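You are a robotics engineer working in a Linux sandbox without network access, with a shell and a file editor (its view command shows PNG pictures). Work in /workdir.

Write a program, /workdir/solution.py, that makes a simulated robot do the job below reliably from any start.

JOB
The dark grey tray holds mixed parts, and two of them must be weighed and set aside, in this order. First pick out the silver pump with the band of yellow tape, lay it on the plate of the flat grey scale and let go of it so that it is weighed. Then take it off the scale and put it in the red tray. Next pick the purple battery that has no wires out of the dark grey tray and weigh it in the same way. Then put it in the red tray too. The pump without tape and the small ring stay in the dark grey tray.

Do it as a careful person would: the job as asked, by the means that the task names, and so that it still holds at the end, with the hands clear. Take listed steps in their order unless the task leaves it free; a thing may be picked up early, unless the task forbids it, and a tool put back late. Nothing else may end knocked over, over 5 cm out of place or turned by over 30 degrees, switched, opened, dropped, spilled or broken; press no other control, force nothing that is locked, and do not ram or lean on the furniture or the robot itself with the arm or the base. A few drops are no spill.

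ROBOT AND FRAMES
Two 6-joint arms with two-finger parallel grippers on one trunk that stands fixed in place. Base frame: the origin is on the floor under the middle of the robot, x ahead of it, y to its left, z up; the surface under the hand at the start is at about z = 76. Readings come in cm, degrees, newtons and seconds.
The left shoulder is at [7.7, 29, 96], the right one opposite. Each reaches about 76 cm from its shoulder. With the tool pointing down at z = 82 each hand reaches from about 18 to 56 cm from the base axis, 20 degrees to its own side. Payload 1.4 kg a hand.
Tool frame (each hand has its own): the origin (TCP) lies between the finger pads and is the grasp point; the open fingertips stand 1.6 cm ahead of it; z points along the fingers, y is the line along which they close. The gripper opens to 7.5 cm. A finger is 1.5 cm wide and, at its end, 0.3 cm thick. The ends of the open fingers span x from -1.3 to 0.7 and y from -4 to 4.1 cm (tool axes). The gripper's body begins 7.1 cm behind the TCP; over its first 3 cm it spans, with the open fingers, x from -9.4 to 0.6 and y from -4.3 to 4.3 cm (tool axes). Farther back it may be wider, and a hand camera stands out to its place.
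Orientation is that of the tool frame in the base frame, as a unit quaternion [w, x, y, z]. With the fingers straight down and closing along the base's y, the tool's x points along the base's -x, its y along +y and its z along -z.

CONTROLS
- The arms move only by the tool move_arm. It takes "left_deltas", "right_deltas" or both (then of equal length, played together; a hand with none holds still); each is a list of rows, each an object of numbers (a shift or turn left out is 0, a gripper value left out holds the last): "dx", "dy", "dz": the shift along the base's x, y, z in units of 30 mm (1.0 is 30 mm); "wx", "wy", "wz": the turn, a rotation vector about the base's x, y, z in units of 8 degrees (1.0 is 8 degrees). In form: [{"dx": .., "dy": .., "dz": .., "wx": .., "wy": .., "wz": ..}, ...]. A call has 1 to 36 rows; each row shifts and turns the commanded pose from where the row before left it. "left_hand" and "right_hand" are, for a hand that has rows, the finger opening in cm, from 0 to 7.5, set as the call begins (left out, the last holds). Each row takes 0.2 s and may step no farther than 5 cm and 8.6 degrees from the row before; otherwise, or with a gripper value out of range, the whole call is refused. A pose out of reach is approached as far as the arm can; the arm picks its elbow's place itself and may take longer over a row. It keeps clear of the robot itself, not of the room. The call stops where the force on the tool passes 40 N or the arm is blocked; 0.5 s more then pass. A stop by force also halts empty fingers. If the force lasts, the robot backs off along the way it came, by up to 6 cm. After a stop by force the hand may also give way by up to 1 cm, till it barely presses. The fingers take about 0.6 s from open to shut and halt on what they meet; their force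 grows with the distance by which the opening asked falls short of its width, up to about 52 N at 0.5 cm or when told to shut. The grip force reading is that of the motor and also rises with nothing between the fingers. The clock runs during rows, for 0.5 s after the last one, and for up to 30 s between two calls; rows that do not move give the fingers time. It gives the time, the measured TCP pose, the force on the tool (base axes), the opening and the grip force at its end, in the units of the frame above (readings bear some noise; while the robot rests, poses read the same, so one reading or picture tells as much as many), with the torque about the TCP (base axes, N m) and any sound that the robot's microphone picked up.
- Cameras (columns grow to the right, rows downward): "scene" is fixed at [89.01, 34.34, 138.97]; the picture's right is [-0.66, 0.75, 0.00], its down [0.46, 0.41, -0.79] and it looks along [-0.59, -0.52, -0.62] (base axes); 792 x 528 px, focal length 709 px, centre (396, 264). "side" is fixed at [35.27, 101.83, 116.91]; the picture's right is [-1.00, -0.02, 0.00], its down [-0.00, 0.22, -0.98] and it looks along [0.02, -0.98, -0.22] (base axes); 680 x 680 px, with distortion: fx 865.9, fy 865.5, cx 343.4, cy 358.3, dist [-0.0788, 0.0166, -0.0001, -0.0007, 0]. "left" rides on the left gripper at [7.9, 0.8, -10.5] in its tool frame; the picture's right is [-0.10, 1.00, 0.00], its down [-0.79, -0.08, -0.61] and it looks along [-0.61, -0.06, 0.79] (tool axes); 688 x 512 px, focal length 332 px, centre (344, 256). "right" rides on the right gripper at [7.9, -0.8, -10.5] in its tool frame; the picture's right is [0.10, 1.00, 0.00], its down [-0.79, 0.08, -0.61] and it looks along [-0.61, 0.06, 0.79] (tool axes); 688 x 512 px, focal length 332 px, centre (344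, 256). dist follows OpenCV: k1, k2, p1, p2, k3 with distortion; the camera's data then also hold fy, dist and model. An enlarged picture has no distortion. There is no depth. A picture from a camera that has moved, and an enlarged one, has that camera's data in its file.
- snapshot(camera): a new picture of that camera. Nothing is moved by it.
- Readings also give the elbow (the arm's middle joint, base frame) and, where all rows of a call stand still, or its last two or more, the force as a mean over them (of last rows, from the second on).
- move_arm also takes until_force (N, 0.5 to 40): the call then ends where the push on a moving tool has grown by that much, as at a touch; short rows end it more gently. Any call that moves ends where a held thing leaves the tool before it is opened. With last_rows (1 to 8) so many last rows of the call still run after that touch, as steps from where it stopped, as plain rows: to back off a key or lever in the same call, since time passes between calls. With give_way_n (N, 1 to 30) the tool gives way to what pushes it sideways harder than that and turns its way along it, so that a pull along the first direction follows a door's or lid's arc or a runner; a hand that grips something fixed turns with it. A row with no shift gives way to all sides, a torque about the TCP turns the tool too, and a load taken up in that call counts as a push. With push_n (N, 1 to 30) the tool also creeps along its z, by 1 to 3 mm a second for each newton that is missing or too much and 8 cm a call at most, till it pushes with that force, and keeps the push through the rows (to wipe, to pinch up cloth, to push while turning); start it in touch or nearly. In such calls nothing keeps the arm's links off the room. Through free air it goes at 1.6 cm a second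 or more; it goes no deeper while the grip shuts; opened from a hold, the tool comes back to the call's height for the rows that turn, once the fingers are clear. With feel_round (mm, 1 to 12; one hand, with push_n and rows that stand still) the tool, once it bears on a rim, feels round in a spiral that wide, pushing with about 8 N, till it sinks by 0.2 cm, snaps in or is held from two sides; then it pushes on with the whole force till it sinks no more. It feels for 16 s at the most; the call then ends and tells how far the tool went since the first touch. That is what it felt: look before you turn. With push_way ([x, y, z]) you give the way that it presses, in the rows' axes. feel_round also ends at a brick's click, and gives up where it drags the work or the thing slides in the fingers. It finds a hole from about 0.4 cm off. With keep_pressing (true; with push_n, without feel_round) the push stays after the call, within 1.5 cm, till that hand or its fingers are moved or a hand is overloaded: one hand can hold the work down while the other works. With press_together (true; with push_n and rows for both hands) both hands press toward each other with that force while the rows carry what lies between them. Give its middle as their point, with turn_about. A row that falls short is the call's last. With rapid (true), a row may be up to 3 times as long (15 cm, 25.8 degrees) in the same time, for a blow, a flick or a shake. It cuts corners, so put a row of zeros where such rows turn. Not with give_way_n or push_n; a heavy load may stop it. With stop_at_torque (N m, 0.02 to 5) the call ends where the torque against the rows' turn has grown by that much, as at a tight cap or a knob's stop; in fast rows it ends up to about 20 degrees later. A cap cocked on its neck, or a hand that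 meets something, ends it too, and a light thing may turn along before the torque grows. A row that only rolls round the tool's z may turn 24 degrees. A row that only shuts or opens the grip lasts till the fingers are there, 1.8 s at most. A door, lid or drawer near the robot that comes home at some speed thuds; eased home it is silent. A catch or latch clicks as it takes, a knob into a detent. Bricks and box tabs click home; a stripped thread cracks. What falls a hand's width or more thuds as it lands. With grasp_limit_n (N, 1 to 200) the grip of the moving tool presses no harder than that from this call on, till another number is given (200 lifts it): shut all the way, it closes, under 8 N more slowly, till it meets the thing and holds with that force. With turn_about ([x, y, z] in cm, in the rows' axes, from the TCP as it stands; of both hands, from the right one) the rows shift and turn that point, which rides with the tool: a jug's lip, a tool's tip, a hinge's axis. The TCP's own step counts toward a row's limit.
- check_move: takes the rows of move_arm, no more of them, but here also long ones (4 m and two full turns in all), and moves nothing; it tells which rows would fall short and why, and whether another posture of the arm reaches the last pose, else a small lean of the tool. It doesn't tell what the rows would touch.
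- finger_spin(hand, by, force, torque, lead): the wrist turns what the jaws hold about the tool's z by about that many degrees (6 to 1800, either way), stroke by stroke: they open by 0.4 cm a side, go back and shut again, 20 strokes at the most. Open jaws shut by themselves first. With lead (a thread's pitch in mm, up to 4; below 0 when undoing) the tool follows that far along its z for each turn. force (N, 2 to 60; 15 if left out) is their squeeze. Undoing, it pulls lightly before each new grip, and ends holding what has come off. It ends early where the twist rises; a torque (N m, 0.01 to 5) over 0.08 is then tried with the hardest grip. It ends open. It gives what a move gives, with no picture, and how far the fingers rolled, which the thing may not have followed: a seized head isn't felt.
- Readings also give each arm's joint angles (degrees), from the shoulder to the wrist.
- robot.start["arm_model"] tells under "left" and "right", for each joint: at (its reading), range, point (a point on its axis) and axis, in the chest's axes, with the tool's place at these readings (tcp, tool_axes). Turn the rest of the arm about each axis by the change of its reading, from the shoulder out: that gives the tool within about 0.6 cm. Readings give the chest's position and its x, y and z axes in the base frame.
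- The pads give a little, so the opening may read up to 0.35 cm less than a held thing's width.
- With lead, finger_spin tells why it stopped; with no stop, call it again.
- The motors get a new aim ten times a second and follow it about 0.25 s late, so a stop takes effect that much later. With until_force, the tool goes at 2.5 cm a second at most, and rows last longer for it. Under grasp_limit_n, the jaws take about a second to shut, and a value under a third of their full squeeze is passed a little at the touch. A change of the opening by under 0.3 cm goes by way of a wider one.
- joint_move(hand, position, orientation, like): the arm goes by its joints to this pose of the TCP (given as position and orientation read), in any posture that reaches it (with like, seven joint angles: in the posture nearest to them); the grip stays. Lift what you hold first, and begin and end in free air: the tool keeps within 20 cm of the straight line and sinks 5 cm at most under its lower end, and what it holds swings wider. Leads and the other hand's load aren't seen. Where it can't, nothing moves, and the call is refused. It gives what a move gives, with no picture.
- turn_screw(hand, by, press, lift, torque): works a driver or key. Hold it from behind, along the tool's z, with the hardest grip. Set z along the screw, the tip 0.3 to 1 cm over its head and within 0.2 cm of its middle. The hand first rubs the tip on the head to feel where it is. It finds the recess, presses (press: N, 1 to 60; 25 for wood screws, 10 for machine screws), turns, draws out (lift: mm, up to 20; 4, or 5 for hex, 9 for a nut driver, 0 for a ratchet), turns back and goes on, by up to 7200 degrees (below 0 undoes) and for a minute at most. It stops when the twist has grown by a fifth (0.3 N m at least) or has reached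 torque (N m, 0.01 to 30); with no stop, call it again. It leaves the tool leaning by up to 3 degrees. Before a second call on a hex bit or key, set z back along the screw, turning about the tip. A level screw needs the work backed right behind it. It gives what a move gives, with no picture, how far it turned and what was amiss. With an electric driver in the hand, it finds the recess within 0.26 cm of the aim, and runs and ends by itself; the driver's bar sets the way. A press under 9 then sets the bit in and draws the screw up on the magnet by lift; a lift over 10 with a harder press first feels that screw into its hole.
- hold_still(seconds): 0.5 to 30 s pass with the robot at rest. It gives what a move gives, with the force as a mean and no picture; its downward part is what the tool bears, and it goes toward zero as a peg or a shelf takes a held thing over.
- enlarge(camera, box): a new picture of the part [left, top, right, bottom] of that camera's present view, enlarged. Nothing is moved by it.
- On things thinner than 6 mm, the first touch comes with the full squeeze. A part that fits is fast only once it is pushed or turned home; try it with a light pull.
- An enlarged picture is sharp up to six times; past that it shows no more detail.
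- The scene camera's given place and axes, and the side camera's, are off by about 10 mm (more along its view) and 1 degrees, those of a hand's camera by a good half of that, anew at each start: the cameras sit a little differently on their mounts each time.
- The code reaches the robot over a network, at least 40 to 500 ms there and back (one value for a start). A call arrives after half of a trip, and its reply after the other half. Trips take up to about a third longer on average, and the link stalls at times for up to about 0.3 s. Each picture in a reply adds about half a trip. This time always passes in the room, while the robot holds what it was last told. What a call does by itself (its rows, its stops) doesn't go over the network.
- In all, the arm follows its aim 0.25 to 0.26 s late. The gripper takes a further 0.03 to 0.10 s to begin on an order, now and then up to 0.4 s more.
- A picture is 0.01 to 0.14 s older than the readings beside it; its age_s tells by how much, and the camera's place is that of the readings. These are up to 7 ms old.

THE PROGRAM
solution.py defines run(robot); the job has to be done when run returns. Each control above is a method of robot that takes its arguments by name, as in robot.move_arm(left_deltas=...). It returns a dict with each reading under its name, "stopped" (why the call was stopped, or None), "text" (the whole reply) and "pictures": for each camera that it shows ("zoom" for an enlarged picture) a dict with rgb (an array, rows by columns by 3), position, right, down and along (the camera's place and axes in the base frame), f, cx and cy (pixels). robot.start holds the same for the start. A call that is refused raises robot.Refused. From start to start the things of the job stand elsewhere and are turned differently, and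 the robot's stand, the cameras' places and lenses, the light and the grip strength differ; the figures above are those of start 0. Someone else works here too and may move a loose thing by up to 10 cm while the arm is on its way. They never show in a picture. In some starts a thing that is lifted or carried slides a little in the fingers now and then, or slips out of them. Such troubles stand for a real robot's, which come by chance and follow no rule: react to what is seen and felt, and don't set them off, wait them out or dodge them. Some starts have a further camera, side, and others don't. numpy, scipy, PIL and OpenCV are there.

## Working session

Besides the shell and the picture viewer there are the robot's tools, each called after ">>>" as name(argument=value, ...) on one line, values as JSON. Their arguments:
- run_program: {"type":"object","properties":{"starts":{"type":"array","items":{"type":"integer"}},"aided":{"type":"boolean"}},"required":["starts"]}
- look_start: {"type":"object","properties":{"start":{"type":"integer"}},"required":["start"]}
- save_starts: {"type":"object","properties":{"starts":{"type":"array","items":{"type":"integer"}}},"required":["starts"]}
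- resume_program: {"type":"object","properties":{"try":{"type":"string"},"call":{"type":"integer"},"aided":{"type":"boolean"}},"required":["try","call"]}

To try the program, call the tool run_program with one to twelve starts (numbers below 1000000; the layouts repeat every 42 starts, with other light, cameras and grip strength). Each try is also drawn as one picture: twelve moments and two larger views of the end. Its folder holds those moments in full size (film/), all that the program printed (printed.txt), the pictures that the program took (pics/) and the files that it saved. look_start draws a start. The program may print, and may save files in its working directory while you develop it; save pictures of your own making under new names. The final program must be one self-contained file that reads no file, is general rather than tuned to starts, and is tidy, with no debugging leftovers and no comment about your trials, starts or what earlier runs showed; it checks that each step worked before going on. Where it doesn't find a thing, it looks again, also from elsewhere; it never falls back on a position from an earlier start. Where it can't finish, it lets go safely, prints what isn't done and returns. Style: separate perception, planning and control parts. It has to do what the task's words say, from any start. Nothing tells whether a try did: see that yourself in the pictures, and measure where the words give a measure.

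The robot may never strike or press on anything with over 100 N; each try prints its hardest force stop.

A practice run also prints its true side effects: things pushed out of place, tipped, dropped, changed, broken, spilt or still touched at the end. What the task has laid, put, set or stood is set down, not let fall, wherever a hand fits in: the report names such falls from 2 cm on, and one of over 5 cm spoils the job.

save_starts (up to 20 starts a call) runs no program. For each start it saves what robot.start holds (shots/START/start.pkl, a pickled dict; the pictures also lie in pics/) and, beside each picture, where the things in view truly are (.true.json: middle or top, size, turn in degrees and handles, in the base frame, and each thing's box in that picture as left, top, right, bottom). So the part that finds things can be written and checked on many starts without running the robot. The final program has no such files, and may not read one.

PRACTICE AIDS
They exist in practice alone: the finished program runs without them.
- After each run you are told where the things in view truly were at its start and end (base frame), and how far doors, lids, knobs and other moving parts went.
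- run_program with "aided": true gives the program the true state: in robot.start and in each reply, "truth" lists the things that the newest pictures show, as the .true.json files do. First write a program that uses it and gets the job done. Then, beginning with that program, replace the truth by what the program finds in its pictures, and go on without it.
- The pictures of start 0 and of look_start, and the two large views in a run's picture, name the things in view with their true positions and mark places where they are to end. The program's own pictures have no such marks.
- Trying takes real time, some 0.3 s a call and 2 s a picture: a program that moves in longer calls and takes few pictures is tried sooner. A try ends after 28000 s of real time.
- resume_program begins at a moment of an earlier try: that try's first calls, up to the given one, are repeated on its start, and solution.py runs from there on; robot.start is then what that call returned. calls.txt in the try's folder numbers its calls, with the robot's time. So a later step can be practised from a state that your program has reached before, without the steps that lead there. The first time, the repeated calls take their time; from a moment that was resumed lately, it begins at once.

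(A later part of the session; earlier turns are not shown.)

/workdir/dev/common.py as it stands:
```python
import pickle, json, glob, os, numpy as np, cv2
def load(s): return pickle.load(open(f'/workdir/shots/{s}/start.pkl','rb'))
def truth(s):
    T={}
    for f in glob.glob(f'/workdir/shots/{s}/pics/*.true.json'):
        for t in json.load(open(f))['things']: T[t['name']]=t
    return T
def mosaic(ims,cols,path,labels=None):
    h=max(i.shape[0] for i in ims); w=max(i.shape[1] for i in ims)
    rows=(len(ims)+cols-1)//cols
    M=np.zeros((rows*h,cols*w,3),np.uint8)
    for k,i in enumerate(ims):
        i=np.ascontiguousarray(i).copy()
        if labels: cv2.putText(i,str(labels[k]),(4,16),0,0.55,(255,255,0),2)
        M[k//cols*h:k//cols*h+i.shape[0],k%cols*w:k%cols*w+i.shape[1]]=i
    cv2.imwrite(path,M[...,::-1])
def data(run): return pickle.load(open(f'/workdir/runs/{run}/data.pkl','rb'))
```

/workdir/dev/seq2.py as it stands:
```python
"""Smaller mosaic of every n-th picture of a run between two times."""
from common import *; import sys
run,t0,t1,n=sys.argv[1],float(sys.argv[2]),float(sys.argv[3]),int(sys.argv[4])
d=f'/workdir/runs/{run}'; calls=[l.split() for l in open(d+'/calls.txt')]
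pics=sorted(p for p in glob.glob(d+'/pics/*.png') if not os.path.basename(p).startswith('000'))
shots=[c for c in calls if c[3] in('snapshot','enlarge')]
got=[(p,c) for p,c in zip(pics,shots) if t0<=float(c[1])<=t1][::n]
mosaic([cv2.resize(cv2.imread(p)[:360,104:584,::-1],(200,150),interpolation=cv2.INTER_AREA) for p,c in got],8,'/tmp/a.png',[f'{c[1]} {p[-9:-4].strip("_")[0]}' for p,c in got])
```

View /tmp/a1.png

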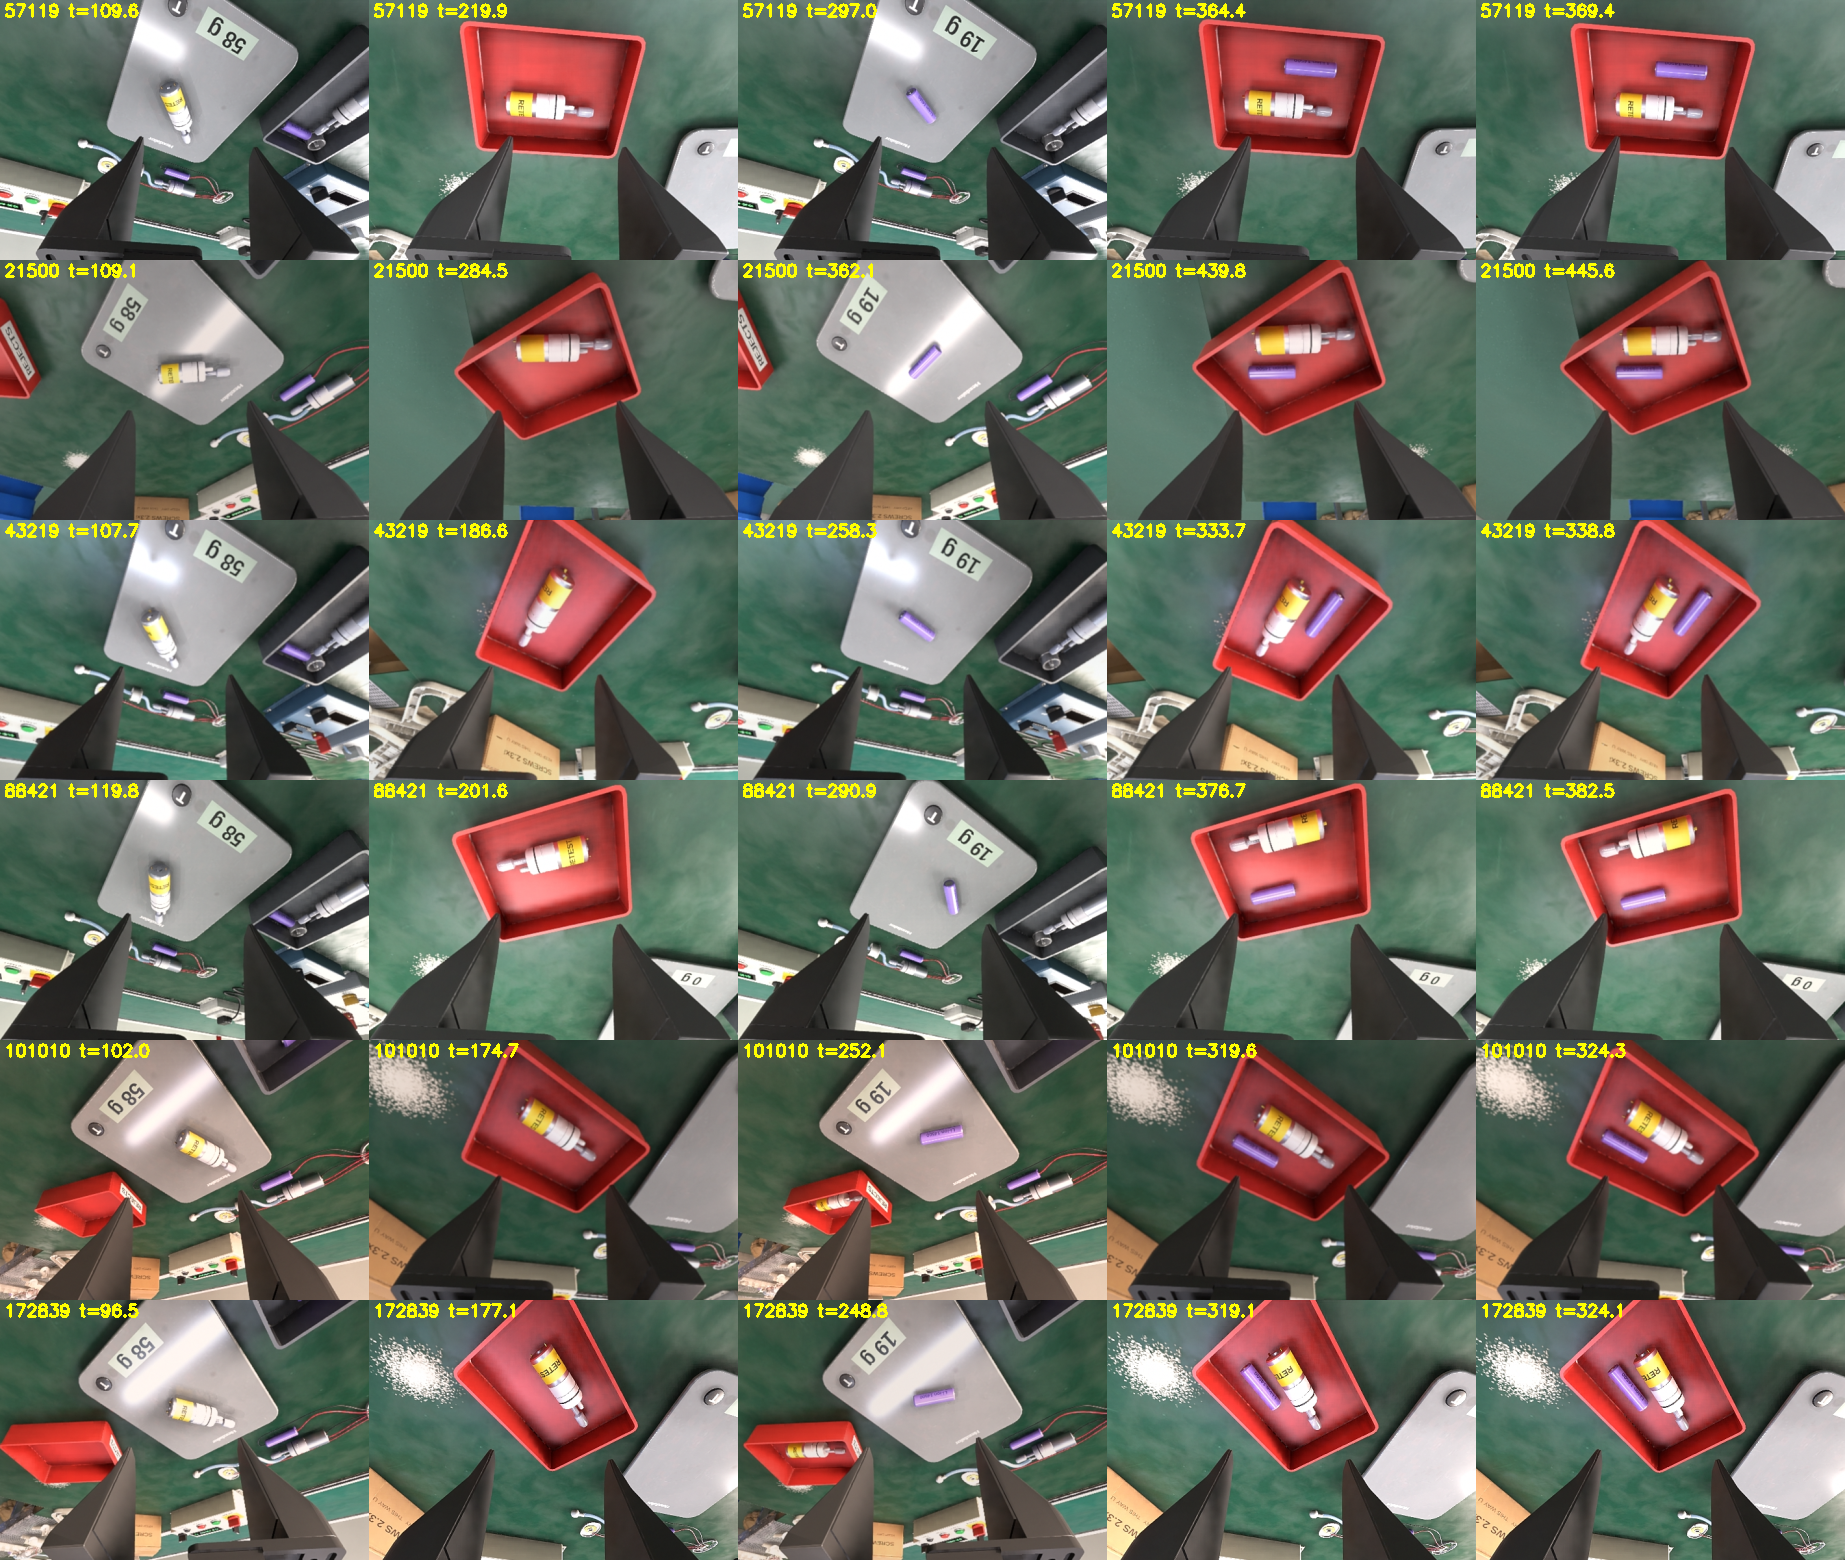

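View /tmp/a2.png

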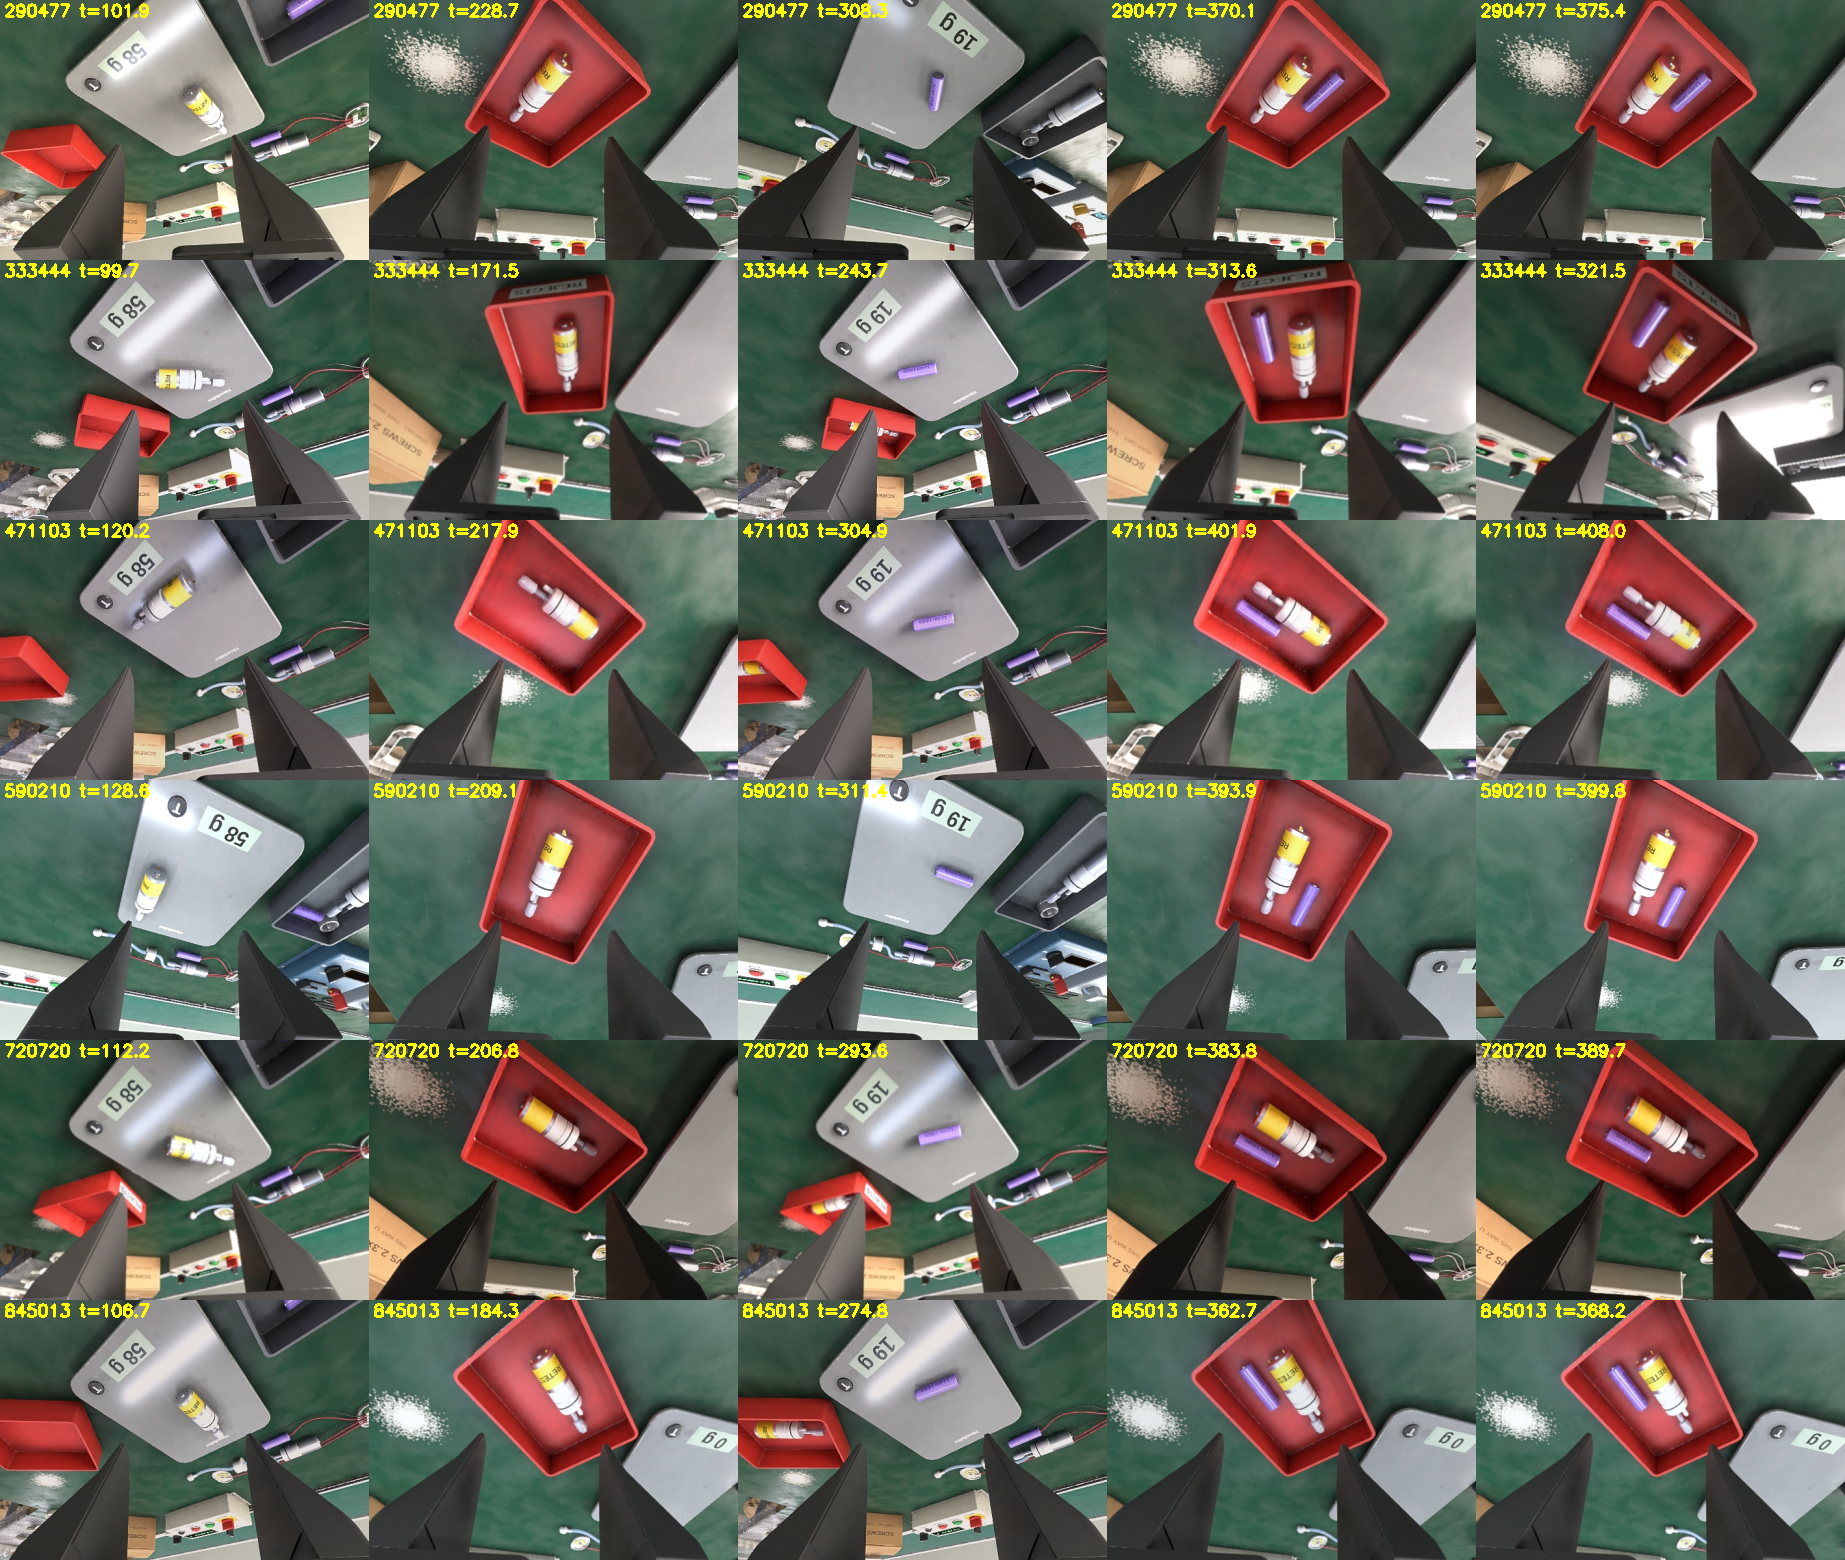

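```bash
cd /workdir/dev; i=0; for a in "57119 125 175 1" "21500 125 245 2" "290477 120 185 2" "43219 256 280 1" "720720 110 140 1" "88421 340 378 2"; do i=$((i+1)); python3 seq2.py 055_start$a; cp /tmp/a.png /tmp/b$i.png; done; python3 -c "
import cv2,numpy as np
a=[cv2.imread(f'/tmp/b{i}.png') for i in range(1,7)]
cv2.imwrite('/tmp/b.png',np.vstack(a))"; cd /workdir; rm -rf __pycache__; grep -n "open(\|pickle\|imread\|truth\|^import\|^from" solution.py; sed -n 1,30p solution.py
```

```text
9:from collections import namedtuple
10:from contextlib import suppress
11:from functools import cached_property
13:import cv2
14:import numpy as np
15:from numpy.linalg import inv, norm
16:from scipy.spatial import cKDTree
17:from scipy.spatial.transform import Rotation
"""Weighs the taped pump and then the bare battery, and sets each aside in the red tray.

Perception fits known shapes to the edges and colours in the hand cameras' pictures. Each fit also tells
how far the hand truly is from where its motors say. Planning chooses the hand, the grasp and the spot to
lay the part on, by reach and clearance. Control moves in short, checked steps and starts a step anew
when a part has been moved or has slipped. If the pump without tape has rolled meanwhile, it is turned
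back to how it lay. Lengths are in cm and angles in degrees.
"""
from collections import namedtuple
from contextlib import suppress
from functools import cached_property

import cv2
import numpy as np
from numpy.linalg import inv, norm
from scipy.spatial import cKDTree
from scipy.spatial.transform import Rotation

# ======================================================================================================
# Geometry
# ======================================================================================================

UP = np.array([0.0, 0.0, 1.0])


def turn(vector):
    """Rotation matrix (or a stack of them) for a rotation vector."""
    vector = np.asarray(vector, float)
    return Rotation.from_rotvec(vector.reshape(-1, 3), degrees=True).as_matrix().reshape(vector.shape + (3,))
```

View /tmp/b.png

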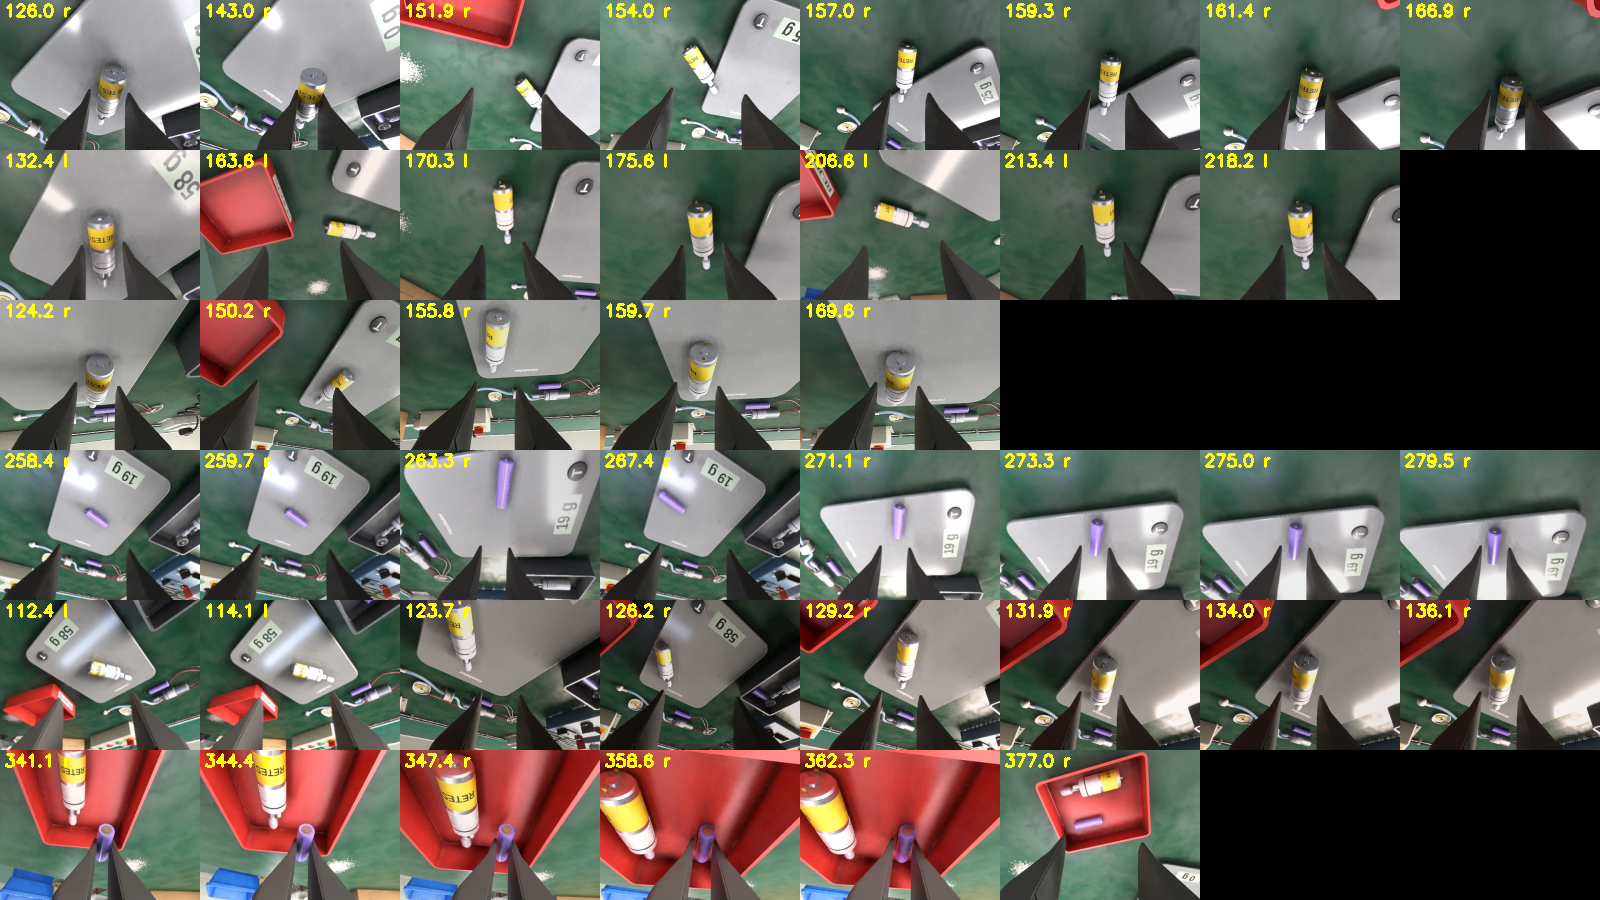

